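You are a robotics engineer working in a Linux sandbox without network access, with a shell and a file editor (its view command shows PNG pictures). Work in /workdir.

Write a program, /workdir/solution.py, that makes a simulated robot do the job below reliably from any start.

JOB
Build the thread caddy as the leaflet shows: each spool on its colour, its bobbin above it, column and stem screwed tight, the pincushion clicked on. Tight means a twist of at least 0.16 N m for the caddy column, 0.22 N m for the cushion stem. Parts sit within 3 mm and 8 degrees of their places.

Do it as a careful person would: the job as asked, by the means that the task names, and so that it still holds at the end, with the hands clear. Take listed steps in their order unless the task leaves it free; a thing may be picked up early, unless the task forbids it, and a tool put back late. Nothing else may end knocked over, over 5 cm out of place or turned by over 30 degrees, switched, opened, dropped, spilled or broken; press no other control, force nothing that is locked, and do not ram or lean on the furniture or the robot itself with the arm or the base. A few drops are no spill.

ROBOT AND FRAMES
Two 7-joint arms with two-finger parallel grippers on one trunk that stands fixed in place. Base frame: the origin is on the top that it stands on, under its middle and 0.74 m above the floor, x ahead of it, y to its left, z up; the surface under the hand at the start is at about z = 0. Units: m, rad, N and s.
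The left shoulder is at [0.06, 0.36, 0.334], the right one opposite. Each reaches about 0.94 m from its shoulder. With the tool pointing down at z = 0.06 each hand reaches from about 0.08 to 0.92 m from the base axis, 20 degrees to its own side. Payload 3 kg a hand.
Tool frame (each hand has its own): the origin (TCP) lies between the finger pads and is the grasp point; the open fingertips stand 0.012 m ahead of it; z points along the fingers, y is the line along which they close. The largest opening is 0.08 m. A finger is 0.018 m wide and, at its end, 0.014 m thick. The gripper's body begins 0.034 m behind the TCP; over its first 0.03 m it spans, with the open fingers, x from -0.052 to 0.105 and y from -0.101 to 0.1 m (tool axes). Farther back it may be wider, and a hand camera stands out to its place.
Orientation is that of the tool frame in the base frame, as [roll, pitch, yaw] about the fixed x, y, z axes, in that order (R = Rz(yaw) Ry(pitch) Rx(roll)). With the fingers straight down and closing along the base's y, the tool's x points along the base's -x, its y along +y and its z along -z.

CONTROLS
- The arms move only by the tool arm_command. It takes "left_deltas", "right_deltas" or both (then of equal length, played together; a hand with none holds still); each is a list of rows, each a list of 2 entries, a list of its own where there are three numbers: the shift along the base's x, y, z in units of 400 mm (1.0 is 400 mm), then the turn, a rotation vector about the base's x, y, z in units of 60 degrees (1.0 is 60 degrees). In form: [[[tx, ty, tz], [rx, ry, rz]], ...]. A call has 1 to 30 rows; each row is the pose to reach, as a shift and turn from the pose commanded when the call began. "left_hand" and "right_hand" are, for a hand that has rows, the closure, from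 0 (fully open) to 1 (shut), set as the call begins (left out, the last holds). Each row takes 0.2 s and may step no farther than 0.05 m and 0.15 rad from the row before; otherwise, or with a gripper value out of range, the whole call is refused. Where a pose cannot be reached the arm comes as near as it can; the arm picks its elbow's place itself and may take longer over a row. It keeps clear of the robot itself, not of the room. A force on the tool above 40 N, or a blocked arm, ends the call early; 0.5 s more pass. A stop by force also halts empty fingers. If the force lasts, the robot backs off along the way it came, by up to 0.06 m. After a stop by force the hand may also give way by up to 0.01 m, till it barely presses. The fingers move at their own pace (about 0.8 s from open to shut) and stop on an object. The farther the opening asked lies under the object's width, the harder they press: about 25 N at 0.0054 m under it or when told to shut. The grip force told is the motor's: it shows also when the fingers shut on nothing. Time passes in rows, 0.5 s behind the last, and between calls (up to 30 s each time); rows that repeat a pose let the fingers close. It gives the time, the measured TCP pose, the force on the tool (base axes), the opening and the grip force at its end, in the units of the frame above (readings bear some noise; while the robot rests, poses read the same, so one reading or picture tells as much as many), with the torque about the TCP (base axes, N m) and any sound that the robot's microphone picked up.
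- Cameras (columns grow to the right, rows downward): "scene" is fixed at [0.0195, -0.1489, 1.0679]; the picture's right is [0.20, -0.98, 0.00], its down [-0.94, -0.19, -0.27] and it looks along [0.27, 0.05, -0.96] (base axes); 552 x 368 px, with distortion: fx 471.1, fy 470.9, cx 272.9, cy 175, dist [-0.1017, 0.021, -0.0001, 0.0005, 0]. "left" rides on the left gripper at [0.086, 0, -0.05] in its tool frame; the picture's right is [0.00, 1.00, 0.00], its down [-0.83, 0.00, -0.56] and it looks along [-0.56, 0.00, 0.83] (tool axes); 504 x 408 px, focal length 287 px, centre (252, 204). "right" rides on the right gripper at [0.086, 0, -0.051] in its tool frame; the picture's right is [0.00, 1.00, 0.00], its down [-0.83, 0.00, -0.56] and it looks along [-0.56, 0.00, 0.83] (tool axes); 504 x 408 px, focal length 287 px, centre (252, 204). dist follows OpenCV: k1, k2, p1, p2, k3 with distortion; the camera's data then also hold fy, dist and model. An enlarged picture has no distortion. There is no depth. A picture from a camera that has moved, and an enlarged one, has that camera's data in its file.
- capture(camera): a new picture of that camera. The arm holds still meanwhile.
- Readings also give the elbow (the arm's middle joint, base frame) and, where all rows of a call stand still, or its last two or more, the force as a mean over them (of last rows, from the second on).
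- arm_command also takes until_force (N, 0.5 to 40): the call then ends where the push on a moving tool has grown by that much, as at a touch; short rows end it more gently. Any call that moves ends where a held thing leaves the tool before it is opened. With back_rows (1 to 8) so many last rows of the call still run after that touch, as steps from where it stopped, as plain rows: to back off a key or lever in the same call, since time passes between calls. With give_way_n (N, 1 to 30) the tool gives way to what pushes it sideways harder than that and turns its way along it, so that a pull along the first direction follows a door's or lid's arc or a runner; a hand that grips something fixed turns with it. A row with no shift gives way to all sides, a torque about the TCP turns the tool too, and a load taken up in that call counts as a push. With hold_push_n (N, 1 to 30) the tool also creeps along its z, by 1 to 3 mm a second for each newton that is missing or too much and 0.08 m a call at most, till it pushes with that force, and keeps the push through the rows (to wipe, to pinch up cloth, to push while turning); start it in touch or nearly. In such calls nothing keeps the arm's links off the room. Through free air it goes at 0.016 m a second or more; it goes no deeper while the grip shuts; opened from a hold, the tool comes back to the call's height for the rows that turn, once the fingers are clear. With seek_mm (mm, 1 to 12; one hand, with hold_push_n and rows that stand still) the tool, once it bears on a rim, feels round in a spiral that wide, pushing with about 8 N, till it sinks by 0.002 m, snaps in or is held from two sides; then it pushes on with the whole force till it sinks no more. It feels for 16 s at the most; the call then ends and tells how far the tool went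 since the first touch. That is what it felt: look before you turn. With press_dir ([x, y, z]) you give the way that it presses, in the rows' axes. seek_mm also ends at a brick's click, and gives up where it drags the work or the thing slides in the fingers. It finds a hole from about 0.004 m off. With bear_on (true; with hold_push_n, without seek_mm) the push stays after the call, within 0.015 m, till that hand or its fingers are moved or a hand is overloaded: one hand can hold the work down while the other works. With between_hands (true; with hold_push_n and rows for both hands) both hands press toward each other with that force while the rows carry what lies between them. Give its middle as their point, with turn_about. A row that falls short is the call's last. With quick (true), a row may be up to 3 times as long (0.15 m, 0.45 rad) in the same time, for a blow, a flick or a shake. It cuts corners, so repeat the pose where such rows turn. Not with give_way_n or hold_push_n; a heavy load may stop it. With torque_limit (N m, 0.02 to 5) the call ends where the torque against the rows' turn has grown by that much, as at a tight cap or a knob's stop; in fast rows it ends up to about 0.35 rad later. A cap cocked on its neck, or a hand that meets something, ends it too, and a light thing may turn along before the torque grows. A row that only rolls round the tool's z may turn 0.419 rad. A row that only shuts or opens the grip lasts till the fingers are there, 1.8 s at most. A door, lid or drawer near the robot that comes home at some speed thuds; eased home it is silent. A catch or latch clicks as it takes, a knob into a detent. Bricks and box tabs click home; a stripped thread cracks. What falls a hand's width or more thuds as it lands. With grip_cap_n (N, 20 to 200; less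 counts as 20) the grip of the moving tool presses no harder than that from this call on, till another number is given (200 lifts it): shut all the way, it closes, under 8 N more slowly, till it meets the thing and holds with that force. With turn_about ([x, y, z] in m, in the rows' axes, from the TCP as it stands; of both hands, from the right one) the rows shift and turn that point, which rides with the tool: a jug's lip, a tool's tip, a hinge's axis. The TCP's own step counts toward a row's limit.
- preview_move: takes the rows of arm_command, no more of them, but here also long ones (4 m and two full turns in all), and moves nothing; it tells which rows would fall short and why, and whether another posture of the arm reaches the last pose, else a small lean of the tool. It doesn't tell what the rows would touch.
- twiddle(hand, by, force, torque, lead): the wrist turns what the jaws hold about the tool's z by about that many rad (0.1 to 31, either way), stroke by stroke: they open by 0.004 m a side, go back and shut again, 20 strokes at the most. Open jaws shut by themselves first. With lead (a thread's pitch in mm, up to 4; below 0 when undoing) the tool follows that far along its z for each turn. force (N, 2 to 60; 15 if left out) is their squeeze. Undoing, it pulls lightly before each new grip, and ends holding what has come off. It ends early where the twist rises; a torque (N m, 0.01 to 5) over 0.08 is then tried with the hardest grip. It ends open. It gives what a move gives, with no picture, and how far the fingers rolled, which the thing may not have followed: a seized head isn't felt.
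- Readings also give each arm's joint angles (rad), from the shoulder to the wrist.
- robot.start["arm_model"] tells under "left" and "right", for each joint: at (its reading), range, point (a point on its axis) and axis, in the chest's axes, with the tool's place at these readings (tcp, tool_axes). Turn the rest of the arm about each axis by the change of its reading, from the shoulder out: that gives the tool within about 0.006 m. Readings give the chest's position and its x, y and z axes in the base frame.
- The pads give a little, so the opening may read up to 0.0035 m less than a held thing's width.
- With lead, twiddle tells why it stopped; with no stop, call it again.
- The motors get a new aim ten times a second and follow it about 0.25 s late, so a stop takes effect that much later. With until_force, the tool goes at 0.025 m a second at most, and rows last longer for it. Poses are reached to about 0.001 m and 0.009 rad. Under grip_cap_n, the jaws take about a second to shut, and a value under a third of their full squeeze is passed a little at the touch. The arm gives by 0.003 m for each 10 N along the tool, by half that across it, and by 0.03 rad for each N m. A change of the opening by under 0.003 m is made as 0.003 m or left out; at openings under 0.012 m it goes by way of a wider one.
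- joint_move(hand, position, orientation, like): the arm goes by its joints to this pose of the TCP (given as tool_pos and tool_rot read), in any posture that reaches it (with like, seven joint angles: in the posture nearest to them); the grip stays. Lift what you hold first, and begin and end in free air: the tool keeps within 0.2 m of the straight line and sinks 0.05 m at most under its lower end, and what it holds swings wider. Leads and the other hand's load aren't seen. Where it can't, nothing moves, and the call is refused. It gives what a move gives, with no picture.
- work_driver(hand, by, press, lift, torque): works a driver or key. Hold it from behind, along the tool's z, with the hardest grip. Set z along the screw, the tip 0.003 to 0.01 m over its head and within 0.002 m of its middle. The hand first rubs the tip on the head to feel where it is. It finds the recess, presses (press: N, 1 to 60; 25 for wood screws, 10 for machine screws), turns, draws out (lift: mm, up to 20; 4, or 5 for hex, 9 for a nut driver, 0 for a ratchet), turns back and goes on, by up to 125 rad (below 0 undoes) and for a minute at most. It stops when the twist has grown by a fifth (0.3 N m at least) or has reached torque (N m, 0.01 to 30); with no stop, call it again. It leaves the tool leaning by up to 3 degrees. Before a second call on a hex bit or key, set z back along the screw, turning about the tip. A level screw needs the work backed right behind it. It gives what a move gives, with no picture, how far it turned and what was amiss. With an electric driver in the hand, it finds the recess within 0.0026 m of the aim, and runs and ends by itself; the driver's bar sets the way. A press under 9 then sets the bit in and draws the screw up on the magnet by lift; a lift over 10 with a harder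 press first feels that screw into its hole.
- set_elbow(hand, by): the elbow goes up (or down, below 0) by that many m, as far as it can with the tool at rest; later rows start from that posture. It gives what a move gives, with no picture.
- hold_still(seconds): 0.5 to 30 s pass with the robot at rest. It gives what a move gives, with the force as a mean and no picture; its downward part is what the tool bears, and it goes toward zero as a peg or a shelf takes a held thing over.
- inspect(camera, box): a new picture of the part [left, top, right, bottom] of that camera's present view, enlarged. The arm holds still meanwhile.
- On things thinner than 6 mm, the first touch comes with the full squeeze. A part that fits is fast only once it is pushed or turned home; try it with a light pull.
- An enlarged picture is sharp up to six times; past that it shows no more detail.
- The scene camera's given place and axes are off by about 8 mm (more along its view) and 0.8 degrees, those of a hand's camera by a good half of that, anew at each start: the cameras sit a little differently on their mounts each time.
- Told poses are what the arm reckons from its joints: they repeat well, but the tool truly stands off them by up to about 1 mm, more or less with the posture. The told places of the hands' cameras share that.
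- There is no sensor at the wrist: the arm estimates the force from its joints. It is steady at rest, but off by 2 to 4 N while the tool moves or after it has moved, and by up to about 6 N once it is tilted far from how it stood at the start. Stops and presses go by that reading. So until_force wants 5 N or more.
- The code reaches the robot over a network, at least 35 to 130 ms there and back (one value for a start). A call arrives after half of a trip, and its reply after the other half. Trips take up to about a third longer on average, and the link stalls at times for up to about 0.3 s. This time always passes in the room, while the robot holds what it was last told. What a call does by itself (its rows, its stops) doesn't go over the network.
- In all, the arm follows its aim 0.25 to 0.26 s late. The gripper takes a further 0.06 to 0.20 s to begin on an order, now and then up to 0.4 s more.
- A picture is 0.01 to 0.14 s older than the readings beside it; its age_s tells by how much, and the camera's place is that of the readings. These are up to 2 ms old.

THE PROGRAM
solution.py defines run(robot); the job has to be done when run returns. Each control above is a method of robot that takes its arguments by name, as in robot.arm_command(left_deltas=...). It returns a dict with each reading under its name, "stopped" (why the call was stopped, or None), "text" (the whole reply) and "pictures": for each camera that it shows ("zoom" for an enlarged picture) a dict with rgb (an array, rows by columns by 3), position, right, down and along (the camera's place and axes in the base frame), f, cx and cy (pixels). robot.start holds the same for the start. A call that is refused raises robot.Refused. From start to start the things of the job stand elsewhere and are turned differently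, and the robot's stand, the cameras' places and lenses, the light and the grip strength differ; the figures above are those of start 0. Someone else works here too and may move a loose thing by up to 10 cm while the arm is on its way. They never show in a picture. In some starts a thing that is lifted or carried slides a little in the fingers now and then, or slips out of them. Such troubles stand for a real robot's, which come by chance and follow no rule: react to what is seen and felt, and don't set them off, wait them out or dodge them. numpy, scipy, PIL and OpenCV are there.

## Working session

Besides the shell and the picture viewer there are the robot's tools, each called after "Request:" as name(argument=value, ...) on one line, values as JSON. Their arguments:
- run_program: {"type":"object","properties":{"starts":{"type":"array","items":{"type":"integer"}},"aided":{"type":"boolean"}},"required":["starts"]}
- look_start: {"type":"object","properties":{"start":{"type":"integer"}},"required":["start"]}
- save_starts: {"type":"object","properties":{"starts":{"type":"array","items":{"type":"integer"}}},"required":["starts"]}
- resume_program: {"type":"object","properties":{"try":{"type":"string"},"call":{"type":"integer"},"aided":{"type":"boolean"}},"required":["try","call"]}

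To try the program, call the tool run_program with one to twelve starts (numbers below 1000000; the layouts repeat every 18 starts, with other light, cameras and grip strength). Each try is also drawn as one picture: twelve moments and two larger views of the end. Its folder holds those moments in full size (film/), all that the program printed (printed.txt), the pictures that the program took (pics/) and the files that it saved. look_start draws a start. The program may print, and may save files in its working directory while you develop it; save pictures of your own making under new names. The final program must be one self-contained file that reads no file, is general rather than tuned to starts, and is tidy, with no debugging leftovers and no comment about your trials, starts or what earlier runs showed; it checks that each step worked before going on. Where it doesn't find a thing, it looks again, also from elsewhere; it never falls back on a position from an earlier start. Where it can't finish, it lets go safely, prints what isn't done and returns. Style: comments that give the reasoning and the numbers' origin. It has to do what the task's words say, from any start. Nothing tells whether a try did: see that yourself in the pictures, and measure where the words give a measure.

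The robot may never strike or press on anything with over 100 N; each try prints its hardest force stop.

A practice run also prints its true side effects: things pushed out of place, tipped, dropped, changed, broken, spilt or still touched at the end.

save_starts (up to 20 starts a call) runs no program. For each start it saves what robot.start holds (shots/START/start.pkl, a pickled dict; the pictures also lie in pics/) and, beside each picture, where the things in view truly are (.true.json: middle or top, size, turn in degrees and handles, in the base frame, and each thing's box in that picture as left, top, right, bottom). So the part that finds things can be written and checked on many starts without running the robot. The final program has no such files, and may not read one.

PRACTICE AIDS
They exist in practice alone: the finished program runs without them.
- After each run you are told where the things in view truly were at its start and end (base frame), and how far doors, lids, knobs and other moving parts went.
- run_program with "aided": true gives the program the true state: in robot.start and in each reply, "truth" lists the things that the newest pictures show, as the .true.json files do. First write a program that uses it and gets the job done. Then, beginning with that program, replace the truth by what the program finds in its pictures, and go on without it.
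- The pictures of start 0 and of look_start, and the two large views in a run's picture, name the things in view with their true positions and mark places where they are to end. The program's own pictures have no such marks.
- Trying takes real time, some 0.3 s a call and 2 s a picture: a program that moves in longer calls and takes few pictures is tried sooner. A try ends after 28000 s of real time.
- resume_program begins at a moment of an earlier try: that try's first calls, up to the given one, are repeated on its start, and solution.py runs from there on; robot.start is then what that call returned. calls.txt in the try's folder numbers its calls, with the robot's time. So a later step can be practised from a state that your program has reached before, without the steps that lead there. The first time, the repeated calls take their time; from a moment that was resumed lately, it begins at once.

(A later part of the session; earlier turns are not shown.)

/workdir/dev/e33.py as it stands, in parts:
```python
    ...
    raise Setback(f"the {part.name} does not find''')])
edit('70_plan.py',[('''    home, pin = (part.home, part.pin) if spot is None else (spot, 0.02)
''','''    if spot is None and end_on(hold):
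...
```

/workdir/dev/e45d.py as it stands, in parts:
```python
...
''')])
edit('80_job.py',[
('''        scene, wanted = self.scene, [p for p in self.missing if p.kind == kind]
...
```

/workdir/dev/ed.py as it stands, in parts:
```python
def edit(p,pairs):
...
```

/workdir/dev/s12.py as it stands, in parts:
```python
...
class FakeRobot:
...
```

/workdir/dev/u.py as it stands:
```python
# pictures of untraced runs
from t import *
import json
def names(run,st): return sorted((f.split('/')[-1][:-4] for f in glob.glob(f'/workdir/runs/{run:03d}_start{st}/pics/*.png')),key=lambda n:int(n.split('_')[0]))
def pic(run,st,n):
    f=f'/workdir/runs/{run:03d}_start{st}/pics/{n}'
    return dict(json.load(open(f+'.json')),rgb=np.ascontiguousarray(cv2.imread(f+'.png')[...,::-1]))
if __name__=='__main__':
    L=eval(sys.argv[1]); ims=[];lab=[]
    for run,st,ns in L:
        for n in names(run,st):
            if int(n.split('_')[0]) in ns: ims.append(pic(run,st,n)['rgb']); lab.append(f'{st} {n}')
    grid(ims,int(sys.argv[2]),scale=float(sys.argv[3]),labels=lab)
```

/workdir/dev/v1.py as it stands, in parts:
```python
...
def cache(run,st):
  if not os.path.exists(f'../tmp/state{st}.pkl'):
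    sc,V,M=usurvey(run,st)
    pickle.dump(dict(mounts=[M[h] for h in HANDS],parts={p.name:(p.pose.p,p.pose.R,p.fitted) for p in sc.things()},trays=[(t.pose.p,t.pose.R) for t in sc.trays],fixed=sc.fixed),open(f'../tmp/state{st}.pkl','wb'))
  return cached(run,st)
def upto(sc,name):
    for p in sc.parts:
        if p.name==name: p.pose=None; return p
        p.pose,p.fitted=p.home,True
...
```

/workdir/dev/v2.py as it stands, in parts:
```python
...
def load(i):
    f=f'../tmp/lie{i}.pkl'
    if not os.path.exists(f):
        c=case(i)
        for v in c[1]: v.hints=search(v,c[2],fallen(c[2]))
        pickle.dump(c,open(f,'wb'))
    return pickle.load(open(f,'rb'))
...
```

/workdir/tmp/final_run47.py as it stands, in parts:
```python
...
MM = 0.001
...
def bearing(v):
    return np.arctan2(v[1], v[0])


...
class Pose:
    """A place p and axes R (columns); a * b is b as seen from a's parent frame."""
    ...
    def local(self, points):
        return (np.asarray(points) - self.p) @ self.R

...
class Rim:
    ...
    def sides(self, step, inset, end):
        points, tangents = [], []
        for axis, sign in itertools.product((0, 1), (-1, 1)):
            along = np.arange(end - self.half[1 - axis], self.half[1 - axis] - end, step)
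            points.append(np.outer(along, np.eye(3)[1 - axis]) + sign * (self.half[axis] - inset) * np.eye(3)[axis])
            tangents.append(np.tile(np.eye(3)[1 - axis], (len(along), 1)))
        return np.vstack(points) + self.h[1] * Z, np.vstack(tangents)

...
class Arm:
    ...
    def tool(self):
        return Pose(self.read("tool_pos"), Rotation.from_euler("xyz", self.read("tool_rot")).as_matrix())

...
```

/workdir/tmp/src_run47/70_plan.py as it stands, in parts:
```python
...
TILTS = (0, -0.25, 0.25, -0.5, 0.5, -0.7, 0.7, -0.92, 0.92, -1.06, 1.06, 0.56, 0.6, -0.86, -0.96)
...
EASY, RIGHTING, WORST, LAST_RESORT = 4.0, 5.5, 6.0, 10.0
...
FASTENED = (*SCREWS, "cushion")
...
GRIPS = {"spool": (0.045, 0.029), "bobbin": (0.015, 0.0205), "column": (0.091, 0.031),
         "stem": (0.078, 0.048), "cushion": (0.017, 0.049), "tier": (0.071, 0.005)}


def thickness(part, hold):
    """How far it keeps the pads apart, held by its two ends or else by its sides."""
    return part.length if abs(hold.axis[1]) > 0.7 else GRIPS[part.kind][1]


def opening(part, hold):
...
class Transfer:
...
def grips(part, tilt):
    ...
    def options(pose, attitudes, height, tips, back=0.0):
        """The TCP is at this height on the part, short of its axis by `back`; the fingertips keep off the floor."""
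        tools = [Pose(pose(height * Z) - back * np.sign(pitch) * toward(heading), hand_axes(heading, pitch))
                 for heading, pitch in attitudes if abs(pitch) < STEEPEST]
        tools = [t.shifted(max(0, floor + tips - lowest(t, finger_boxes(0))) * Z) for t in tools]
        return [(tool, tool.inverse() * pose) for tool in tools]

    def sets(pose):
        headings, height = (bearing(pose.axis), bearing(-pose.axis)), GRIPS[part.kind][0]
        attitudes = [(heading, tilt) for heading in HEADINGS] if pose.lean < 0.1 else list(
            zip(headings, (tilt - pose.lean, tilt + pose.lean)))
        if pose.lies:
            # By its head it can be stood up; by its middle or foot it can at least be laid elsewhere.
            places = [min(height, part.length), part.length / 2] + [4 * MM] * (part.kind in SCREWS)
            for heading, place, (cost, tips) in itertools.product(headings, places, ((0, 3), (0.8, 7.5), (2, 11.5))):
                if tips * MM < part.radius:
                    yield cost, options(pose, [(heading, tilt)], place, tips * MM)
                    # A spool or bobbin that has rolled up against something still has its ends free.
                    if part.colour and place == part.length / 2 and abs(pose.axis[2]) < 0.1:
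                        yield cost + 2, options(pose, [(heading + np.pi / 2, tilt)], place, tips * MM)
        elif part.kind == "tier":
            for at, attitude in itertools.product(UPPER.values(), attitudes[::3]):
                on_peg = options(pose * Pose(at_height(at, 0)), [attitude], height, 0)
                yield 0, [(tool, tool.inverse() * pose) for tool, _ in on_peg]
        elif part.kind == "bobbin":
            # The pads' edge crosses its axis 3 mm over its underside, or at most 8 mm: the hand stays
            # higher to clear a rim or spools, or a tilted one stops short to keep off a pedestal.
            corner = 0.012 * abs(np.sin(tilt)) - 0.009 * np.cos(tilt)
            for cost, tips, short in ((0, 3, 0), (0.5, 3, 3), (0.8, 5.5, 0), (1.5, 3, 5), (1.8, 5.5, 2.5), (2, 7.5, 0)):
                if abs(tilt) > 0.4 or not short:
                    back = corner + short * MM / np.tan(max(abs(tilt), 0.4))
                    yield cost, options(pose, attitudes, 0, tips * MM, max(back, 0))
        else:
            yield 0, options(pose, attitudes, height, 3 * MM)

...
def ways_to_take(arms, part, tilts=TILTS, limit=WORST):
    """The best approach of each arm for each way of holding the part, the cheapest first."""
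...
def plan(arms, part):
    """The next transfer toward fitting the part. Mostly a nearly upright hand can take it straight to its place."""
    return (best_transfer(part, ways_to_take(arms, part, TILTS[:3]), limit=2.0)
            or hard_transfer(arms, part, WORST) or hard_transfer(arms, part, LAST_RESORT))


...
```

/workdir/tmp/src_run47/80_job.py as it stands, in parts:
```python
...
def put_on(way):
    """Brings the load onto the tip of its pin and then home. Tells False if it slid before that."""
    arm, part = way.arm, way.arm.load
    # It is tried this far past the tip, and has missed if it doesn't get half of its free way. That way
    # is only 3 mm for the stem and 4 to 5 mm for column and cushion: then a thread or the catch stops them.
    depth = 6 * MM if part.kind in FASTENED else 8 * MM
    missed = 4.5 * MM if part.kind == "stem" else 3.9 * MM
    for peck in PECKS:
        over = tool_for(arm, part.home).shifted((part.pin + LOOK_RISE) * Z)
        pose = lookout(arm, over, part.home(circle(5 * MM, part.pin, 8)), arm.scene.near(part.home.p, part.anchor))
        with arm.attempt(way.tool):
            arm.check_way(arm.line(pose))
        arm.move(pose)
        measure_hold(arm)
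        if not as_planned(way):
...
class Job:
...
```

```bash
cd /workdir; cat src/75_look.py; cat src/60_arm.py; cat dev/y1.py
```

```text
# ---------------------------------------------------------------- close looks

FINE = 0.4 * MM  # half the width of an edge in an enlarged picture
# Agreement from close by: a part that is there has 0.6 to 0.95, a chance likeness
# up to 0.3, and a fit that has locked on some of the wrong edges up to 0.67.
CHANCE, SEEN, SURE = 0.3, 0.45, 0.69


def measure_level(view, part, expected, reach, spread, others):
    """Where a part is that can only have slid and turned on its support."""
    turning = part.keyed or expected.lies
    angles = np.arange(-0.26, 0.27, 0.02) if turning else [0]
    guesses = [expected.nudged(np.r_[0, 0, 0, 0, 0, angle]) for angle in angles]
    return measure(view, part, expected, guesses, lattice(reach, FINE * X, FINE * Y),
                   [reach, reach, spread, 0, 0, 0.2 * turning], others)


def recognise(view, part, hunch, others):
    """The agreement and pose of a lost part near the hunch. It may be propped on a tray's rim or a neighbour."""
    level = measure_level(view, part, hunch, 8 * MM, 2 * MM, others)
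    middle, floor = level(part.middle), hunch(part.skin)[:, 2].min()
    tilted = [Pose(middle, spin(toward(a), tilt) @ level.R) * Pose(-part.middle)
              for a in HEADINGS[::3] for tilt in (0.07, 0.14, 0.21, 0.3, 0.4)]
    propped = measure(view, part, level, [resting(part, pose, floor) for pose in tilted],
                      lattice(5 * MM, FINE * X, FINE * Y), [5 * MM] * 3 + [0.2] * 3, others)
    return max((agreement(view, part, level, others), level),
               (agreement(view, part, propped, others) - TILT_BONUS, propped), key=lambda option: option[0])


def surroundings(part, pose):
    """Points that frame the part with 12 mm to spare."""
    return pose(part.skin + 0.012 * unit(part.skin - part.middle))


def locate(arm, part, reach):
    """Measures a loose part from where the hand stands; unless its shape is seen, it counts as lost.
    If its colour looks wrong from so near, the loose ones of its kind are compared again."""
    scene, view = arm.scene, arm.look(surroundings(part, part.pose))
    others = scene.near(part.pose.p, part)
    part.pose = pose = measure_level(view, part, part.pose, reach, 0.5 * MM, others)
    if agreement(view, part, pose, others) < SEEN:
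        part.pose = None
        raise Setback(f"the {part.name} is not where it was")
    if part.colour and unlike(thread_tint([view], scene.whites, part, others, sure=True), part.colour) > 5 ** 2:
        scene.match_colours([view], [part])
        if part.pose is not pose:
            raise Setback(f"another {part.kind} was taken for the {part.colour} one")


def measure_hold(arm):
    """How the load sits in the fingers. It can only have slid or swung in the pads' plane, and the tier
    can also have turned about the peg that it is held by. A wide search follows if a narrow one leaves doubt."""
    arm.check_grip()
    part, tool, expected = arm.load, arm.tool, arm.tool * arm.hold
    view = arm.look(np.vstack([expected(part.skin), tool(circle(0.02, 0.01))]))
    spread = [3 * MM, 3 * MM if part.keyed else MM, 3 * MM, 0.005, 0.1, 0.1 if part.keyed else 0.005]
    closing, sight = tool.R[:, 1], unit(expected(part.middle) - view.eye)
    sideways = (fit([view], part, expected, spread, axes=tool.R).p - expected.p) @ closing * closing
    for reach, swing in ((0.005, 0.2), (min(0.014, part.length / 2), 0.8)):
        turns = [spin(Y, angle) for angle in np.arange(-swing, swing, 0.02)]
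        if part.keyed:
            turns += [spin(Y, angle) @ spin(arm.hold.axis, twist)
                      for angle in (-0.03, 0, 0.03) for twist in np.arange(-swing / 2, swing / 2, 0.015)]
        guesses = [tool * Pose(0 * Z, R) * arm.hold for R in turns]
        shifts = sideways + lattice(reach, FINE * np.cross(sight, closing), 1.5 * MM * sight)
        pose = measure(view, part, expected, guesses, shifts, spread, axes=tool.R)
        if (score := agreement(view, part, pose)) > SURE:
            break
    # Dark wood over dark wood shows few edges, but those are enough to tell that it sits as before.
    if score < (CHANCE if part.apart(pose, expected) < 2.5 * MM else SEEN):
        raise Setback(f"the {part.name} is not seen in the fingers")
    arm.hold = tool.inverse() * pose


def tool_for(arm, place):
    """The tool pose that brings the load to the place; only a keyed part takes its turn about its own axis too."""
    now = arm.tool * arm.hold
    axes = place.R if arm.load.keyed else shortest_turn(now.axis, place.axis) @ now.R
    return Pose(place.p, axes) * arm.hold.inverse()


def lookout(arm, start, points, others):
    """The free tool pose nearest to start from which neither the others nor the load hide the points."""
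    space = Space(arm)
    shifts = [r * toward(a) + h * Z for r in np.arange(0, 0.11, 0.02) for a in HEADINGS[::3] for h in (0, 0.025, 0.05)]
    for pose in (start.shifted(shift) for shift in sorted(shifts, key=norm)):
        load = [arm.load.at(pose * arm.hold)] if arm.load else []
        if arm.view_from(pose).shows(points, others + load).all():
            q = arm.chain.follow(arm.q, pose)
            if q is not None and np.all(space.room(q, arm.boxes()) > (6 * MM, 0)):
                return pose
    return start


def measure_anchor(arm, part):
    """Measures the piece of the caddy that the part goes on, round the part's pin. The
    whole assembly can't be mistaken, but its parts have play; so the piece alone has the last word."""
    scene, anchor = arm.scene, part.anchor
    width = 0.035 + part.radius * part.on_pin  # wide enough to see past the part
    view = arm.look(part.home(np.vstack([circle(width, h) for h in (part.pin - 0.04, part.pin + 0.005)])))
    disc = scene.top_disc
    whole = scene.assembly(disc)
    others = [p for p in scene.near(anchor.pose.p) if not (p.fitted and p.rests_on(disc))] + arm.carried
    for reach in (0.004, 0.012):
        # Its true height is known, but the arm's reckoning of it may be off by some 0.7 mm.
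        pose = measure_level(view, whole, disc.pose.shifted(-scene.base.pose.p[2] * Z), reach, 0.7 * MM, others)
        if (score := agreement(view, whole, pose, others)) > SURE:
            break
    if score < SEEN:
        raise Setback(f"the {disc.name} is not where it was")
    scene.move_caddy(disc, pose)
    others = scene.near(anchor.pose.p, anchor) + arm.carried
    spread = [0.5 * MM, 0.5 * MM, 0.3 * MM, 0, 0, 0.01 * anchor.keyed]
    scene.move_caddy(anchor, fit([view], anchor, anchor.pose, spread, others, window=0.6 * MM))


def top_of(part):
    return part.home(circle(min(part.radius, 0.01), part.length, 8))


def look_at_pin(arm, part):
    """How the part sits on its pin, or None if it isn't there."""
    home, others = part.home, arm.scene.near(part.home.p, part)
    view = arm.look(surroundings(part, home))
    shifts = lattice(1.3 * MM, FINE * X, FINE * Y)[:, None] + lattice(6 * MM, FINE * Z)
    pose = measure(view, part, home, [home], shifts.reshape(-1, 3),
                   [0.6 * MM, 0.6 * MM, 5 * MM, 0, 0, 0.1 * part.keyed], others)
    return pose if agreement(view, part, pose, others) > SEEN else None


def check_seat(arm, part):
    """Looks whether the part has come to sit on its place; if so, it counts as fitted."""
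    arm.move(lookout(arm, arm.aim, top_of(part), arm.scene.near(part.home.p, part)))
    if part.kind in FASTENED:  # the work on it may have pushed the caddy along
        measure_anchor(arm, part)
    part.pose = look_at_pin(arm, part)
    if part.pose is None or norm(part.pose.p - part.home.p) > 2.5 * MM:
        raise Setback(f"the {part.name} does not sit on its place")
    part.pose, part.fitted = Pose(part.home.p, part.pose.R), True


# ---------------------------------------------------------------- moving an arm

CAMERA, CAMERA_AXIS = np.array([0.086, 0, -0.05]), np.array([-0.56, 0, 0.83])  # in tool axes
# High up on its own side, where it is in no picture and in nobody's way. The shoulder
# itself faces the table's middle, so that its wide housing stands across the way there.
PARKED = np.array([0.65, -0.2, -1.55, 1.0, -0.2, 2.1, -0.8])
HAND_KEEPS, LINK_KEEPS = 0.017, 0.008  # the robot stops about this far short of itself
ELBOW_PLAY = 0.02  # elbow and forearm are squarer than balls, and in rows the arm picks its elbow's place itself
TOUCH = 7  # N; the force reading is off by up to 4 N while the arm moves


class Space:
    """What an arm has to keep clear of: the things on the table, and the robot with its other arm."""

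    def __init__(self, arm, other_posture=PARKED, but=None):
        self.chain, self.things = arm.chain, arm.scene.balls(but)
        hand = [*arm.other.chain.pose(other_posture)((0.02, 0, -0.07)), 0.115]
        self.robot = np.vstack([arm.scene.pedestals, arm.other.chain.balls(other_posture), hand])

    def room(self, q, boxes, floor=-1.0):
        """A posture's least clearances from the things, and from the robot beyond what it keeps anyway."""
        tool, links = self.chain.pose(q), self.chain.balls(q)
        padded = np.vstack([links[7:-3] + (0, 0, 0, ELBOW_PLAY), links[-3:]])
        things = min(clearance(tool, boxes, self.things, floor), gap_between(padded, self.things),
                     (padded[:, 2] - padded[:, 3]).min())
        robot = min(clearance(tool, boxes, np.vstack([self.robot, links[:7]])) - HAND_KEEPS,
                    gap_between(links[7:], self.robot) - LINK_KEEPS)
        return np.array([things, robot])


class Arm:
    def __init__(self, robot, hand, readings, scene):
        self.robot, self.hand, self.readings, self.scene = robot, hand, readings, scene
        self.chain = Chain(robot.start, hand)
        self.other = None
        self.mount = np.zeros(6)
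        self.first_tool = self.tool
        self.load = self.hold = None  # the held part, and its pose in tool axes
        self.aim = self.tool  # the pose last commanded, from which rows count
        self.shunned = []  # tool poses that it set out for without success
        self.heard = ""  # the sounds since it last gripped something

    def call(self, control, **arguments):
        try:
            reply = getattr(self.robot, control)(**arguments)
        except self.robot.Refused as refusal:
            raise Setback(f"{control} was refused: {refusal}") from None
        self.readings.update(reply)
        self.heard += reply["text"].partition("heard:")[2]
        return reply

    def read(self, name):
        return np.array(self.readings[f"{self.hand}_{name}"], float)

    @property
    def tool(self):
        return Pose(self.read("tool_pos"), Rotation.from_euler("xyz", self.read("tool_rot")).as_matrix())

    @property
    def q(self):
        return self.read("joint angles")

    @property
    def gap(self):
        return float(self.read("finger_gap"))

    @property
    def carried(self):
        """The load where it is now, as a list of one or none."""
        return [self.load.at(self.tool * self.hold)] if self.load else []

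    def boxes(self):
        """The hand and its load."""
        boxes = hand_boxes(self.gap)
        return boxes if self.load is None else np.vstack([boxes, load_box(self.load, self.hold)])

    def misgiving(self, tool):
        """A cost of up to 2 for each time that it failed at a tool pose like this one."""
        return sum(max(0, 2 - 4 * norm(rotvec(tool.R @ t.R.T))) for t in self.shunned if norm(tool.p - t.p) < 0.03)

    @contextmanager
    def attempt(self, tool):
        """If the way to this tool pose ends in a setback, the pose is shunned from then on."""
        self.shunned.append(tool)
        yield
        self.shunned.pop()

    def check_grip(self):
        if self.load and self.gap < 0.4 * thickness(self.load, self.hold):
            part, self.load = self.load, None
            raise Setback(f"the {part.name} is not in the fingers")

    # ---- short, straight moves

    def deltas(self, poses):
        return {f"{self.hand}_deltas": [[((pose.p - self.aim.p) / 0.4).tolist(),
                                         (rotvec(pose.R @ self.aim.R.T) / (np.pi / 3)).tolist()] for pose in poses]}

    def rows(self, poses, **options):
        """Goes through the poses in one call. Tells whether it reached the last."""
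        stopped = self.call("arm_command", **self.deltas(poses), **options)["stopped"]
        reached = not stopped and norm(poses[-1].p - self.tool.p) < 4 * MM
        self.aim = poses[-1] if reached else self.tool
        return reached

    def line(self, pose, step=0.025):
        way = self.aim.way_to(pose)
        n = int(np.clip(np.ceil(max(norm(way[:3]) / step, norm(way[3:]) / 0.08)), 1, 30))
        return [self.aim.nudged(k / n * way) for k in range(1, n + 1)]

    def check_way(self, poses):
        """An arm that can't follow its rows strays from them, which it must not do among the parts."""
        if "fall short" in self.call("preview_move", **self.deltas(poses))["text"]:
            raise Detour(f"the {self.hand} arm would fall short")

    def go(self, poses):
        if not self.rows(poses):
            raise Setback(f"the {self.hand} arm was stopped: {self.readings['stopped'] or 'it fell short'}")

    def move(self, pose):
        self.go(self.line(pose))

    def settle(self, pose):
        """A move ends within a millimetre; the joints' friction decides where. Another try may do better."""
        for _ in range(4):
            self.move(pose)
            if norm((pose.p - self.tool.p)[:2]) < 0.5 * MM:
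                break
            self.aim = Pose(0.5 * (self.aim.p + self.tool.p), self.aim.R)

    def feel(self, pose, step=0.005):
        """Goes down toward the pose until it touches something, and gives the height that is
        left. A stop counts as a touch only if a second try gets no farther."""
        for _ in range(4):
            start, before = self.aim, self.tool.p[2]
            self.rows(self.line(pose, step), until_force=TOUCH)
            if not self.readings["stopped"]:
                self.aim = pose  # also if the arm gives under a last, light touch
                break
            # After a stop the commanded pose lies on the line, as far along as the tool got.
            way = start.way_to(pose)
            self.aim = start.nudged(way * np.clip((self.tool.p[2] - start.p[2]) / min(way[2], -1e-6), 0, 1))
            self.check_grip()
            if before - self.tool.p[2] < 1.5 * MM:
                break
        return self.tool.p[2] - pose.p[2]

    def descend(self, pose):
        """Comes down among the parts by feel, for someone may just have moved one under the hand."""
        if self.feel(pose) > 2.5 * MM:
            raise Setback(f"the {self.hand} hand met something on its way down")

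    def press(self, force):
        """Pushes straight down for 2 s; the push stays on."""
        self.call("arm_command", **self.deltas([self.aim] * 10), hold_push_n=force, press_dir=[0, 0, -1])
        self.aim = Pose(at_height(self.aim.p, self.tool.p[2]), self.aim.R)

    def rise(self):
        """Straight up, until the hand and its load are clear of everything or the arm is at its end."""
        boxes, things = self.boxes(), self.scene.balls()
        poses = [self.aim.shifted(rise * Z) for rise in np.arange(0, 0.25, 0.01)]
        free = next((p for p in poses if clearance(p, boxes, things, self.scene.safe_level) > 0.014), poses[-1])
        if free is not poses[0]:
            self.rows(self.line(free, 0.025))

    def set_gap(self, gap):
        self.rows([self.aim], **{f"{self.hand}_hand": float(np.clip(1 - gap / 0.08, 0, 1))})

    # ---- long moves

    def free_route(self, goal):
        """A way through joint space: the direct one, else a higher one, else a roundabout one."""
        space, boxes, start = Space(self, self.other.q), self.boxes(), self.q

        def room(q):
            return space.room(q, boxes, self.scene.safe_level)

        def free(*route):
            return all(np.all(room(q) > margin) for q in divide(route, 0.04))

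        # The ends may be tight, but the way between them is no tighter, and it never touches.
        margin = np.clip(np.minimum(room(start), room(goal)) - 2 * MM, (1 * MM, -1), (0.018, 0.01))
        if free(start, goal):
            return [start, goal]
        for rise in (0.04, 0.08, 0.14, 0.22):
            ends = [self.chain.follow(q, self.chain.pose(q).shifted(rise * Z)) for q in (start, goal)]
            route = [start, *(q for q in ends if q is not None), goal]
            if free(*route):
                return route
        route = roundabout(start, goal, free, self.chain.low + 0.1, self.chain.high - 0.1)
        if route is None:
            raise Detour(f"no free way for the {self.hand} arm")
        return route

    def travel(self, goal):
        """Goes to a posture by a way that is clear of everything known, in hops so short that the
        robot's own path stays close to it. If the arm takes up another posture, the rest is planned anew."""
        self.rise()
        for _ in range(5):
            for q in divide(self.free_route(goal), 0.8):
                self.hop(q)
                if np.abs(self.q - q).max() > 0.3:
                    break
            if norm(q - goal) < 1e-6:
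                return
        raise Detour(f"the {self.hand} arm does not keep to its way")

    def hop(self, q):
        pose = self.chain.pose(q)
        try:
            reply = self.call("joint_move", hand=self.hand, position=pose.p.tolist(), like=q.tolist(),
                              orientation=Rotation.from_matrix(pose.R).as_euler("xyz").tolist())
        except Setback:
            # joint_move keeps a hand's width from the robot's own parts; rows may come nearer.
            poses = [self.chain.pose(between) for between in divide([self.q, q], 0.025)]
            for i in range(0, len(poses), 30):
                self.check_way(poses[i:i + 30])
                self.go(poses[i:i + 30])
            return
        self.aim = self.tool if reply["stopped"] else pose
        if reply["stopped"]:
            raise Setback(f"the {self.hand} arm was stopped: {reply['stopped']}")

    def park(self):
        if np.abs(self.q - PARKED).max() > 0.2:
            self.travel(PARKED)

    # ---- the hand's camera

    def view_from(self, tool):
        """The camera at this tool pose, for telling what it would show; the picture in it is the first one."""
        view = View(self.robot.start["pictures"][self.hand], self.hand, tool, self.gap, np.zeros(6))
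        view.told = tool * self.first_tool.inverse() * view.told
        view.set_mount(self.mount)
        return view

    def look(self, points=None):
        """The whole picture, or one enlarged round these points."""
        if points is None:
            picture = self.call("capture", camera=self.hand)["pictures"][self.hand]
        else:
            view = self.view_from(self.tool)
            low, high = (np.clip(end(view.project(points), 0), 0, view.size) for end in (np.min, np.max))
            # Pixels finer than 0.16 mm would only show how the parts differ from their models.
            least = max(1 / 6, 0.16 * MM / view.pixel_size(points).min())
            half = view.size / 2 * min(1, max(least, *(high - low + 12) / view.size))
            centre = np.clip((low + high) / 2, half, view.size - half)
            box = np.round(np.r_[centre - half, centre + half]).astype(int).tolist()
            picture = self.call("inspect", camera=self.hand, box=box)["pictures"]["zoom"]
        return View(picture, self.hand, self.tool, self.gap, self.mount)


def divide(route, step):
    """Postures along a route, at most `step` rad apart; the light last joint may turn thrice as far."""
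    for a, b in zip(route, route[1:]):
        n = int(np.ceil(np.abs((b - a) / [1, 1, 1, 1, 1.5, 1.5, 3]).max() / step - 1e-6))
        yield from (a + (b - a) * k / n for k in range(1, n + 1))


def roundabout(start, goal, free, low, high):
    """Grows random trees of free ways from both ends until they meet, then cuts the corners."""
    dice, trees = np.random.default_rng(0), ([[start]], [[goal]])
    for k in range(2000):
        tree, facing = trees[k % 2], trees[1 - k % 2]
        way = tree[dice.integers(len(tree))]
        way = [*way, np.clip(way[-1] + 0.25 * dice.normal(size=7), low, high)]
        if free(*way[-2:]):
            tree.append(way)
            rest = min(facing, key=lambda other: norm(other[-1] - way[-1]))
            if free(way[-1], rest[-1]):
                route = way + rest[::-1] if tree is trees[0] else rest + way[::-1]
                kept = [0]
                while kept[-1] < len(route) - 1:
                    ahead = range(len(route) - 1, kept[-1] + 1, -1)
                    kept.append(next((i for i in ahead if free(route[kept[-1]], route[i])), kept[-1] + 1))
                return [route[i] for i in kept]
    return None


def load_box(part, hold):
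    points = hold(part.skin)
    return np.array([[points.min(0), points.max(0)]])


from v1 import *
import time
sc,V,M=cache(47,135); old=sc.tier.pose; part=upto(sc,'tier'); part.pose=old
import u1
S=pickle.load(open('/workdir/shots/135/start.pkl','rb')); p0=S['pictures']['right']
u1.CAM=Pose(S['right_tool_pos'],Rotation.from_euler('xyz',S['right_tool_rot']).as_matrix()).inverse()*Pose(p0['position'],Rotation.from_matrix(np.c_[p0['right'],p0['down'],p0['along']]).as_matrix()); print('CAM',u1.CAM.p*1e3,u1.CAM.axis)
class A:
    scene=sc; load=None
    def check_grip(s): pass
    def look(s,p=None): return s.v
    def at(s,n,gap): s.v=uview(47,135,f'{n}_zoom','right',M['right'],gap); s.tool=s.v.tool; return s
    carried=Arm.carried
a=A(); ims=[]
for n in (811,814): locate(a.at(n,.015),part,.01); print(n,part.pose.p*1e3,np.degrees(bearing(part.pose.R[:,0])))
t=Pose(part.pose(at_height(UPPER['blue'],.071)),a.tool.R); a.hold=t.inverse()*part.pose; a.load=part; part.pose=None
D=lambda h:f'{h.p*1e3} sw {np.degrees(np.arctan2(h.R[0,2],-h.R[2,2])):.1f} side {np.degrees(np.arcsin(h.R[1,2])):.1f} yaw {np.degrees(bearing(h.R[:,0])):.1f} peg {h(at_height(UPPER["blue"],.071))*1e3}'
print('start',D(a.hold),'tool lean',np.degrees(a.tool.lean))
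for n in (819,826,827,836,841,842,851,860,861):
    a.at(n,.003)
    if n in (827,842,861):
        measure_anchor(a,part); c=part.anchor; print(n,'ANCHOR',c.pose.p*1e3,'agree %.2f'%agreement(a.v,c,c.pose,sc.near(c.pose.p,c)+a.carried),'cam',a.v.eye*1e3); ims.append(draw(a.v,[(p,p.pose) for p in sc.things() if p.fitted],sc.things()+a.carried)); continue
    t0=time.time(); measure_hold(a); p=a.tool*a.hold; f=fit([a.v],part,p,[5*MM]*3+[.2]*3,window=3*MM)
    print(n,D(a.hold),'%.2f'%agreement(a.v,part,p),'%.1fs'%(time.time()-t0),flush=True)
    if n in (826,841,860): ims.append(draw(a.v,[(part,p)]))
grid(ims[::2]+ims[1::2],3,scale=1)
```

```bash
cd /workdir; cat src/10_shapes.py; cat dev/e44v.py; ls -d runs/* 2>/dev/null | tail -3; ls
```

```text
# ---------------------------------------------------------------- the parts

class Solid:
    """A turned piece. The profile is (radius, height) in mm from the bottom up; rings are its sharp
    edges and colour borders; `at` is its axis in the part; bore is the radius of a hole right through it."""

    def __init__(self, profile, rings=(), at=(0, 0, 0), bore=0):
        self.r, self.h = np.array(profile, float).T * MM
        self.at, self.bore = np.array(at, float), bore * MM
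        # Other corners of the profile show only where they form the outline.
        closed = np.array([(0, profile[0][1]), *profile, (0, profile[-1][1])], float)
        faces = np.diff(closed, axis=0)[:, ::-1] * [1, -1]
        self.circles = [(np.array(ring) * MM, None) for ring in rings] + [
            (np.array(corner) * MM, faces[i:i + 2]) for i, corner in enumerate(profile) if i and corner not in rings]

    def moved(self, to):
        twin = copy.copy(self)
        twin.at = to
        return twin

    def edges(self, eye, step):
        """Points and tangents of its rings and of its outline as seen from eye."""
        eye = eye - self.at
        points, tangents = [], []
        for (r, h), faces in self.circles:
            a = np.linspace(0, 2 * np.pi, max(12, int(2 * np.pi * r / step)), endpoint=False)
            if faces is not None:
                facing = faces @ np.array([eye[0] * np.cos(a) + eye[1] * np.sin(a) - r, eye[2] - h + 0 * a])
                a = a[facing[0] * facing[1] < 0]
            points.append(np.c_[r * np.cos(a), r * np.sin(a), h + 0 * a])
            tangents.append(np.c_[-np.sin(a), np.cos(a), 0 * a])
        for r0, h0, r1, h1 in zip(self.r, self.h, self.r[1:], self.h[1:]):
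            if h1 - h0 < 2 * MM:
                continue
            # A cone's outline lies where its normal is square to the line of sight.
            cosine = (r0 + (r1 - r0) / (h1 - h0) * (eye[2] - h0)) / max(norm(eye[:2]), 1e-6)
            if abs(cosine) < 1:
                n = max(1, int(np.hypot(h1 - h0, r1 - r0) / step))
                for a in bearing(eye) + np.arccos(cosine) * np.array([-1, 1]):
                    line = (r1 - r0) * toward(a) + (h1 - h0) * Z
                    points.append(r0 * toward(a) + h0 * Z + np.outer((np.arange(n) + 0.5) / n, line))
                    tangents.append(np.tile(unit(line), (n, 1)))
        return np.vstack(points) + self.at, np.vstack(tangents)

    def hides(self, points, eye, grow):
        """Which points it covers from eye. A line of sight can enter it only
        next to a profile height or where it passes closest to the axis."""
        points = points - self.at
        ray = eye - self.at - points
        rise = np.where(np.abs(ray[:, 2:]) < 1e-6, 1e-6, ray[:, 2:])
        levels = np.r_[self.h - 0.2 * MM, self.h + 0.2 * MM]
        closest = -dot(points[:, :2], ray[:, :2]) / np.maximum(dot(ray[:, :2], ray[:, :2]), 1e-12)
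        t = np.clip(np.c_[(levels - points[:, 2:]) / rise, closest], 0.002, 1)
        q = points[:, None] + t[..., None] * ray[:, None]
        out = norm(q[..., :2])
        inside = out < np.interp(q[..., 2], self.h, self.r) + grow
        if self.bore:  # seen from its end, it shows its tilt only by the far rim of its hole
            inside &= out[:, [len(self.h), len(self.h) - 1]].max(1, keepdims=True) > self.bore - grow
        return np.any(inside & (q[..., 2] > self.h[0] + 0.1 * MM) & (q[..., 2] < self.h[-1] - 0.1 * MM), 1)

    def skin(self, step):
        """Points all over its surface."""
        r, h = np.r_[0, self.r, 0], np.r_[self.h[0], self.h, self.h[-1]]
        profile = np.vstack([np.linspace(a, b, int(norm(b - a) / step) + 1, endpoint=False)
                             for a, b in zip(np.c_[r, h], np.c_[r, h][1:])])
        return np.vstack([circle(r, h, int(2 * np.pi * r / step) + 1) for r, h in profile]) + self.at


class Rim:
    """A tray's rim, 270 by 250 mm, 12 mm high and 4 mm wide."""
    half, h = np.array([0.135, 0.125]), np.array([0.0, 0.012])
    r = half

    def sides(self, step, inset, end):
        points, tangents = [], []
        for axis, sign in itertools.product((0, 1), (-1, 1)):
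            along = np.arange(end - self.half[1 - axis], self.half[1 - axis] - end, step)
            points.append(np.outer(along, np.eye(3)[1 - axis]) + sign * (self.half[axis] - inset) * np.eye(3)[axis])
            tangents.append(np.tile(np.eye(3)[1 - axis], (len(along), 1)))
        return np.vstack(points) + self.h[1] * Z, np.vstack(tangents)

    def edges(self, eye, step):
        return self.sides(step, 0, 0.015)

    def hides(self, points, eye, grow):
        return np.zeros(len(points), bool)

    def skin(self, step):
        """3 mm lower than it is, for the fingertips may rest on it to take a bobbin out of a corner."""
        return np.vstack([self.sides(step, inset, 0)[0] for inset in (0, 4 * MM)]) - 3 * MM * Z


def circle(radius, height, n=16):
    a = np.linspace(0, 2 * np.pi, n, endpoint=False)
    return np.c_[radius * np.cos(a), radius * np.sin(a), np.full(n, height)]


def peg(at):
    return Solid([(2.5, 0), (2.5, 66), (1.3, 68)], [(12.5, 0)], at)


def peg_circle(colours, radius, z):
    """The pegs go round anticlockwise in this order, the first at the part's -x."""
    return {c: radius * toward(np.pi + 2 * np.pi * i / len(colours)) + z * Z for i, c in enumerate(colours)}


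# Sizes were measured by triangulation with calibrated hand cameras. The order
# of the colours is the leaflet's, and so is blue above red.
BASE_TOP, COLUMN_TOP, TIER_TOP, HUB_TOP, CUSHION_SEAT = 0.022, 0.088, 0.010, 0.026, 0.0795
PEG_LENGTH, SPOOL_LENGTH = 0.068, 0.050
LOWER = peg_circle(("red", "orange", "yellow", "green", "teal"), 0.053, BASE_TOP)
UPPER = peg_circle(("blue", "purple", "pink"), 0.045, TIER_TOP)

SHAPES = {
    "spool": [Solid([(14.5, 0), (14.5, 3), (12.5, 5), (14, 6), (14, 44), (12.5, 45), (14.5, 47), (14.5, 50)],
                    [(3, 0), (14.5, 0), (14.5, 3), (14, 6), (14, 44), (14.5, 47), (14.5, 50), (3, 50)], bore=3)],
    "bobbin": [Solid([(10.25, 0), (10.25, 1), (9.55, 1), (9.55, 10.7), (10.25, 10.7), (10.25, 11.7)],
                     [(3, 0), (10.25, 0), (10.25, 1), (9.55, 1), (10.25, 10.7), (10.25, 11.7), (3, 11.7)], bore=3)],
    "column": [Solid([(15.5, 0), (15.5, 9), (11.7, 16), (13.4, 30), (13.4, 52), (11.7, 74), (15.2, 80),
                      (15.2, 88), (3.9, 88), (3.9, 120), (2.6, 122)],
                     [(15.5, 0), (15.2, 80), (15.2, 88), (3.9, 88), (2.6, 122)])],
    "stem": [Solid([(14, 0), (14, 9), (10.5, 15), (12.3, 26), (12.3, 55), (10.7, 63), (24, 72), (24, 78),
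                    (6, 78), (6, 84), (4.2, 86)], [(14, 0), (24, 72), (24, 78), (6, 78), (4.2, 86)])],
    "cushion": [Solid([(23, 0), (23, 9), (22, 9), (24.7, 16), (23.6, 23), (18.5, 30), (11.5, 33), (1, 34)],
                      [(23, 0), (23, 9), (22, 9)])],
    "tier": [Solid([(64, 0), (64, 8), (62, 10), (14, 10), (14, 26)], [(64, 0), (64, 8), (14, 26), (4.25, 26)]),
             *map(peg, UPPER.values())],
    "base": [Solid([(78, 0), (78, 12), (74, 15), (74, 20), (72, 22), (4, 22), (4, 30), (2.8, 31)],
                   [(78, 12), (74, 15), (72, 22), (2.8, 31)]), *map(peg, LOWER.values())],
    "tray": [Rim()],
}
# The height (mm) of the outline by which each is known from above.
FACES = {"spool": 50, "bobbin": 11.7, "column": 88, "stem": 78, "cushion": 16, "tier": 9, "base": 21, "tray": 12}
# Each colour's hue and the scatter of that (degrees), and its saturation, as measured with the trays taken as white.
COLOURS = {"red": (-1, 3, 0.52), "orange": (22, 5, 0.52), "yellow": (46, 5, 0.52), "green": (112, 9, 0.33),
           "teal": (181, 6, 0.42), "blue": (225, 5, 0.40), "purple": (272, 10, 0.33), "pink": (338, 15, 0.25)}


class Part:
    """A thing on the table. It belongs at `seat` on its anchor, over a pin that
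    stands `pin` high above that seat."""

    def __init__(self, kind, colour=None, anchor=None, seat=None, pin=None):
        self.kind, self.colour, self.anchor, self.seat, self.pin = kind, colour, anchor, seat, pin
        self.name = f"{colour} {kind}" if colour else kind
        self.solids = SHAPES[kind]
        self.radius, self.length = self.solids[0].r.max(), self.solids[0].h[-1]
        self.face, self.middle = FACES[kind] * MM, self.length / 2 * Z
        self.skin = np.vstack([s.skin(5 * MM) for s in self.solids])
        self.pose = None  # middle of its underside, z along its axis; None while lost or held
        self.fitted = False
        self.tint = None  # its colour as seen when it was found

    @property
    def home(self):
        return self.anchor.pose * Pose(self.seat)

    @property
    def on_pin(self):
        return self.pose is not None and self.anchor.fitted and self.apart(self.pose, self.home) < 7 * MM

    @property
    def keyed(self):
        """Whether a turn about its own axis shows: it has pegs."""
        return len(self.solids) > 1

    def rests_on(self, piece):
        return self is piece or (self.anchor is not None and self.anchor.rests_on(piece))

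    def apart(self, a, b):
        """How far apart two of its poses are."""
        points = self.skin if self.keyed else np.outer((0, self.length), Z)
        return norm(a(points) - b(points)).max()

    def at(self, pose):
        twin = copy.copy(self)
        twin.pose = pose
        return twin

    def hides(self, points, eye, pose, grow):
        points, eye = pose.local(points), pose.local(eye)
        return np.any([s.hides(points, eye, grow) for s in self.solids], 0)

    def covers(self, point, margin=0.0):
        """Whether the point lies over or under it, or within the margin of that."""
        ends = self.pose(np.outer(np.linspace(0, self.length, 9), Z))
        return norm((ends - point)[:, :2]).min() < self.radius + margin

    def edges(self, pose, eye, step):
        """Its visible edge points and their tangents, in its own axes."""
        points, tangents = map(np.vstack, zip(*[s.edges(pose.local(eye), step) for s in self.solids]))
        seen = ~self.hides(pose(points), eye, pose, -0.15 * MM)
        return points[seen], tangents[seen]


def finger_boxes(gap):
    """The two fingers as boxes (low and high corner) in tool axes: pad, then the wider shank."""
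    boxes = []
    for y0, y1, z0, z1, x in ((0, 0.015, -0.008, 0.012, 0.009), (0.008, 0.027, -0.04, -0.007, 0.011)):
        for side in (-1, 1):
            low, high = sorted((side * (gap / 2 + y0), side * (gap / 2 + y1)))
            boxes.append(((-x, low, z0), (x, high, z1)))
    return np.array(boxes)


from e38 import ev
from e41 import montage
D={119:([(219,142),(256,92),(316,113),(314,175),(254,192)],[(226,142),(294,103),(294,182)],-90),
123:([(276,150),(307,95),(367,106),(375,169),(319,194)],[(284,149),(346,101),(356,179)],-98),
124:([(265,200),(299,148),(359,164),(362,226),(304,248)],[(273,198),(339,157),(341,236)],-91),
125:([(258,14),(295,-35),(354,-17),(354,45),(295,65)],[(267,14),(335,-25),(334,53)],-89),
126:([(205,-130),(246,-177),(303,-154),(299,-91),(237,-76)],[(213,-130),(284,-161),(276,-84)],-83),
127:([(257,108),(289,55),(349,70),(354,132),(297,156)],[(264,111),(326,63),(336,141)],-97),
128:([(262,25),(295,-28),(355,-13),(359,50),(302,72)],[(270,25),(335,-18),(339,59)],-93),
129:([(246,99),(276,45),(338,56),(345,118),(288,145)],[(254,96),(318,51),(324,129)],-95),
130:([(200,248),(240,200),(297,222),(294,285),(234,301)],[(208,248),(278,214),(272,292)],-86),
131:([(258,81),(292,30),(352,47),(355,108),(297,130)],[(266,82),(332,39),(335,117)],-93),
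132:([None,(232,81),(292,99),(295,160),(235,182)],[(205,134),(271,91),(275,169)],-93),
133:([(188,249),(229,203),(287,228),(281,289),(219,303)],[(196,250),(267,219),(259,296)],-84)}
ev(D); montage(44,D)
runs/047_start142
runs/047_start143
runs/047_start144
dev
pics
runs
shots
solution.py
src
start0
tmp
```

```bash
cd /workdir; ls runs/047_start135; grep -n "" runs/047_start135/printed.txt | head -20; ls runs/047_start135/pics | grep -E "^(80|81|82|83|84)" | head -40; sed -n 805,846p runs/047_start135/calls.txt | cut -c1-200; cat runs/047_start135/pics/826_zoom.json; cat dev/u1.py | head -40
```

```text
calls.txt
film
film.png
pics
printed.txt
solution.py
1:teal spool: the right arm was stopped: stopped in row 4 (right hand): the held thing left the tool; the commanded pose is now the measured one
2:teal spool: the teal spool is not to be found
3:yellow bobbin: the left arm would fall short
4:yellow bobbin: the left arm would fall short
5:yellow bobbin: the left arm would fall short
6:yellow bobbin: the left arm would fall short
7:yellow bobbin: the left arm would fall short
8:tier: the tier does not sit on its place
9:tier: the tier is not to be found
10:tier: the tier is not to be found
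11:tier: the tier is not to be found
12:tier: the tier is not to be found
13:tier: the tier is not to be found
14:Not done: tier, stem, pink spool, purple spool, blue spool, pink bobbin, purple bobbin, blue bobbin, cushion
802_zoom.json
802_zoom.png
811_zoom.json
811_zoom.png
814_zoom.json
814_zoom.png
819_zoom.json
819_zoom.png
822_zoom.json
822_zoom.png
826_zoom.json
826_zoom.png
827_zoom.json
827_zoom.png
836_zoom.json
836_zoom.png
838_zoom.json
838_zoom.png
841_zoom.json
841_zoom.png
842_zoom.json
842_zoom.png
805 1657.3 s inspect
806 1659.9 s inspect
807 1666.9 s arm_command
808 1667.0 s preview_move
809 1667.8 s arm_command
810 1669.9 s arm_command
811 1671.0 s arm_command
812 1672.0 s arm_command
813 1673.0 s arm_command
814 1673.8 s arm_command
815 1673.8 s inspect
816 1675.6 s hold_still
817 1677.5 s joint_move
818 1679.2 s joint_move
819 1679.3 s capture
820 1681.4 s joint_move
821 1681.5 s capture
822 1684.1 s joint_move
823 1686.8 s joint_move
824 1686.9 s capture
825 1688.4 s joint_move
826 1689.9 s joint_move
827 1690.0 s capture
828 1691.9 s joint_move
829 1693.8 s joint_move
830 1695.6 s joint_move
831 1697.9 s joint_move
832 1700.6 s joint_move
833 1700.7 s capture
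834 1702.4 s joint_move
835 1702.5 s capture
836 1705.1 s joint_move
837 1707.7 s joint_move
838 1707.8 s capture
839 1709.3 s joint_move
840 1711.0 s joint_move
841 1711.0 s capture
842 1715.0 s joint_move
843 1715.1 s inspect
844 1717.7 s inspect
845 1726.1 s joint_move
846 1728.9 s joint_move
{"position": [0.2397, 0.0109, 0.2908], "right": [0.0025, 1.0, 0.0001], "down": [0.83, -0.0021, 0.5579], "along": [0.5579, -0.0013, -0.83], "f": 475.8, "cx": 243.7, "cy": 69.8, "age_s": 0.117}from u import *
from s12 import FakeRobot
import os
CAM=Pose(CAMERA,Rotation.from_matrix(np.c_[[0,1,0],[-.83,0,-.56],[-.56,0,.83]]).as_matrix())
def uview(run,st,n,hand,mount=np.zeros(6),gap=.08):
    p=pic(run,st,n); cam=Pose(p['position'],Rotation.from_matrix(np.c_[p['right'],p['down'],p['along']]).as_matrix())
    return View(p,hand,cam*CAM.inverse(),gap,mount)
def usurvey(run,st):
    N=[n for n in names(run,st) if not n.startswith('000')]
    sc=Scene(FakeRobot(st%18).start); V=[uview(run,st,n,n.split('_')[1]) for n in N[:8]]
    sc.find_caddy(V); W={h:[v for v in V if v.hand==h] for h in HANDS}; M={}
    for h in HANDS: M[h],sc.base.pose=calibrate(W[h],sc.base)
    sc.find_surroundings(V)
    for h,ns in (('right',N[8:12]),('left',N[12:16])):
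        W[h]+=[uview(run,st,n,h,M[h]) for n in ns]; M[h],sc.base.pose=calibrate(W[h],sc.base)
    sc.find_parts(V); return sc,V,M
if __name__=='__main__':
  for st,name,hand,ns in ((119,'orange bobbin','right',(643,685,718,725)),(123,'pink bobbin','left',(726,767,798,807))):
    sc,V,M=usurvey(41,st); part=next(p for p in sc.parts if p.name==name); print(st,sc.whites,'survey tint',part.tint,unlike(part.tint,part.colour)**.5)
    for n in ns:
      for hand in HANDS:
        v=uview(41,st,f'{n}_zoom',hand,M[hand],.03); p=part.at(measure_level(v,part,part.pose,.01,.5*MM,[])); t=thread_tint([v],sc.whites,p,[])
        print('  ',n,hand,'off %.1f agree %.2f'%(norm(p.pose.p-part.pose.p)*1000,agreement(v,part,p.pose)),t,{c:round(unlike(t,c)**.5,1) for c in COLOURS if unlike(t,c)<49},v.colours(p.pose(circle(.0067,.0117,1))))
```

```bash
cd /workdir/dev; cat > e48.py <<'EOF'
from ed import edit
edit('80_job.py',[('''    # It is tried this far past the tip, and has missed if it doesn't get half of its free way. That way
    # is only 3 mm for the stem and 4 to 5 mm for column and cushion: then a thread or the catch stops them.
    depth = 6 * MM if part.kind in FASTENED else 8 * MM
''','''    # It is tried this far past the tip, and has missed if it stops some 4 mm short of that. The stem is free for
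    # only 3 mm, column and cushion for 4 to 5 mm: then a thread or the catch stops them. The tier
    # has to go deep, for it is held off its middle and so can tip a little way on the pin's end.
    depth = 6 * MM if part.kind in FASTENED else 18 * MM if part.keyed else 8 * MM
''')])
edit('70_plan.py',[('''def thickness(part, hold):
    """How far it keeps the pads apart, held by its two ends or else by its sides."""
    return part.length''','''def thickness(part, hold):
    """How far it keeps the pads apart, held by the column's pin, by its two ends or else by its sides."""
    if part.kind == "column" and hold.local(0 * Z)[2] > PIN_GRIP[0] - 0.008:
        return PIN_GRIP[1]
    return part.length'''),
('''"tier": (0.071, 0.005)}
''','''"tier": (0.071, 0.005)}
PIN_GRIP = (0.110, 0.008)  # the same for the column's steel pin, which may be all of it that is free after a fall
'''),
('''                        yield cost + 2, options(pose, [(heading + np.pi / 2, tilt)], place, tips * MM)
''','''                        yield cost + 2, options(pose, [(heading + np.pi / 2, tilt)], place, tips * MM)
                    if part.kind == "column" and place == height:
                        yield cost + 2, options(pose, [(heading, tilt)], PIN_GRIP[0], tips * MM)
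''')])
EOF
python e48.py; ./mk.sh; cat v1.py | head -40
cat > y3.py <<'EOF'
from v1 import *
import time
sc,V,M=cache(47,139); part=upto(sc,'column'); part.pose=Pose(*pickle.load(open('../tmp/col139r.pkl','rb')))
job=Job(FakeRobot(139)); job.scene=sc
for a in job.arms: a.scene=sc
D=lambda w:(w.arm.hand,round(float(w.cost),1),round(np.degrees(bearing(-w.tool.R[:,0]))),round(float(np.arcsin(-w.tool.R[2,0])),2),round(w.hold.local(0*Z)[2]*1e3))
t0=time.time(); print([D(w) for w in ways_to_take(job.arms,part,TILTS,LAST_RESORT)],time.time()-t0)
t=plan(job.arms,part); print(t and (D(t.take),D(t.put),t.spot and (t.spot.p,t.spot.lean)),time.time()-t0)
EOF
sed -e "s/'right'/'left'/g; s/right_tool/left_tool/g; s/p0\['left'\]/p0['right']/" -e 's/(819,826,827,836,841,842,851,860,861)/(819,826,827)/' -e '/^grid/d' y1.py > y1l.py
(timeout 100 python y1l.py > ../tmp/y1l.txt 2>&1 &) ; timeout 100 python y3.py; sleep 3; cat ../tmp/y1l.txt
```

```text
from w1 import *
import os
def cache(run,st):
  if not os.path.exists(f'../tmp/state{st}.pkl'):
    sc,V,M=usurvey(run,st)
    pickle.dump(dict(mounts=[M[h] for h in HANDS],parts={p.name:(p.pose.p,p.pose.R,p.fitted) for p in sc.things()},trays=[(t.pose.p,t.pose.R) for t in sc.trays],fixed=sc.fixed),open(f'../tmp/state{st}.pkl','wb'))
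  return cached(run,st)
def upto(sc,name):
    for p in sc.parts:
        if p.name==name: p.pose=None; return p
        p.pose,p.fitted=p.home,True
def full(run,st,M,a,b,gap=.06): return [uview(run,st,n,n.split('_')[1],M[n.split('_')[1]],gap) for n in names(run,st) if 'zoom' not in n and a<=int(n.split('_')[0])<=b]
if __name__=='__main__':
  sc,V,M=cache(44,125); part=upto(sc,'green spool')
  for n in ('220_zoom','693_zoom'):
   for h in HANDS:
    v=uview(44,125,n,h,M[h],.06); s,p=search(v,part,fallen(part))[0]; true=measure_level(v,part,p,.008,.001,[]); print(n,h,'%.2f'%s,true(part.middle)*1000,np.degrees(bearing(true.axis)),'agree %.2f'%agreement(v,part,true),'aimed',v.on_level(v.size/2,.0145)*1000)
  for a,b in ((227,251),(273,294),(319,336),(371,394),(658,680)):
    V=full(44,125,M,a,b); print(a,b)
    for v in V:
        if v.shows(true(part.middle)[None],sc.things())[0]:
            H=[(s,p) for s,p in search(v,part,fallen(part)) if sc.in_the_open(p(part.middle)) and not any(o.covers(p(part.middle)) for o in sc.things()) and v.shows(p(part.middle)[None],sc.things())[0]]
            print('  ',v.hand,'agree %.2f'%agreement(v,part,true),[(i,round(float(s),2),round(norm(p(part.middle)-true(part.middle))*1e3),round(np.degrees(bearing(p.axis)))) for i,(s,p) in enumerate(H) if norm(p(part.middle)-true(part.middle))<.025],[round(float(s),2) for s,p in H[:12:3]])
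    print('  found',[(round(float(s),2),round(norm(p(part.middle)-true(part.middle))*1e3)) for s,p in find(V,part,fallen(part),sc.things(),4,sc.in_the_open)],'true support %.2f'%confirm(V,part,true,sc.things())[0])
    if a==227: grid([v.rgb for v in V],4,scale=.95)
[] 0.9585282802581787
None 5.05407190322876
CAM [ 86.4    0.18 -50.5 ] [-0.56 -0.    0.83]
811 [ 437.86 -274.8     3.51] 4.938663241923102
814 [ 438.24 -274.18    3.52] 5.324415958118616
start [-44.91   4.54  70.91] sw 0.1 side 0.1 yaw 174.0 peg [0. 0. 0.] tool lean 179.82216003842524
819 [-44.92   4.57  70.32] sw 0.3 side -0.1 yaw 174.2 peg [ 0.19 -0.06 -0.46] 0.78 0.8s
826 [-44.81   4.84  70.37] sw 0.2 side -0.1 yaw 173.9 peg [ 0.19 -0.09 -0.46] 0.77 0.8s
```

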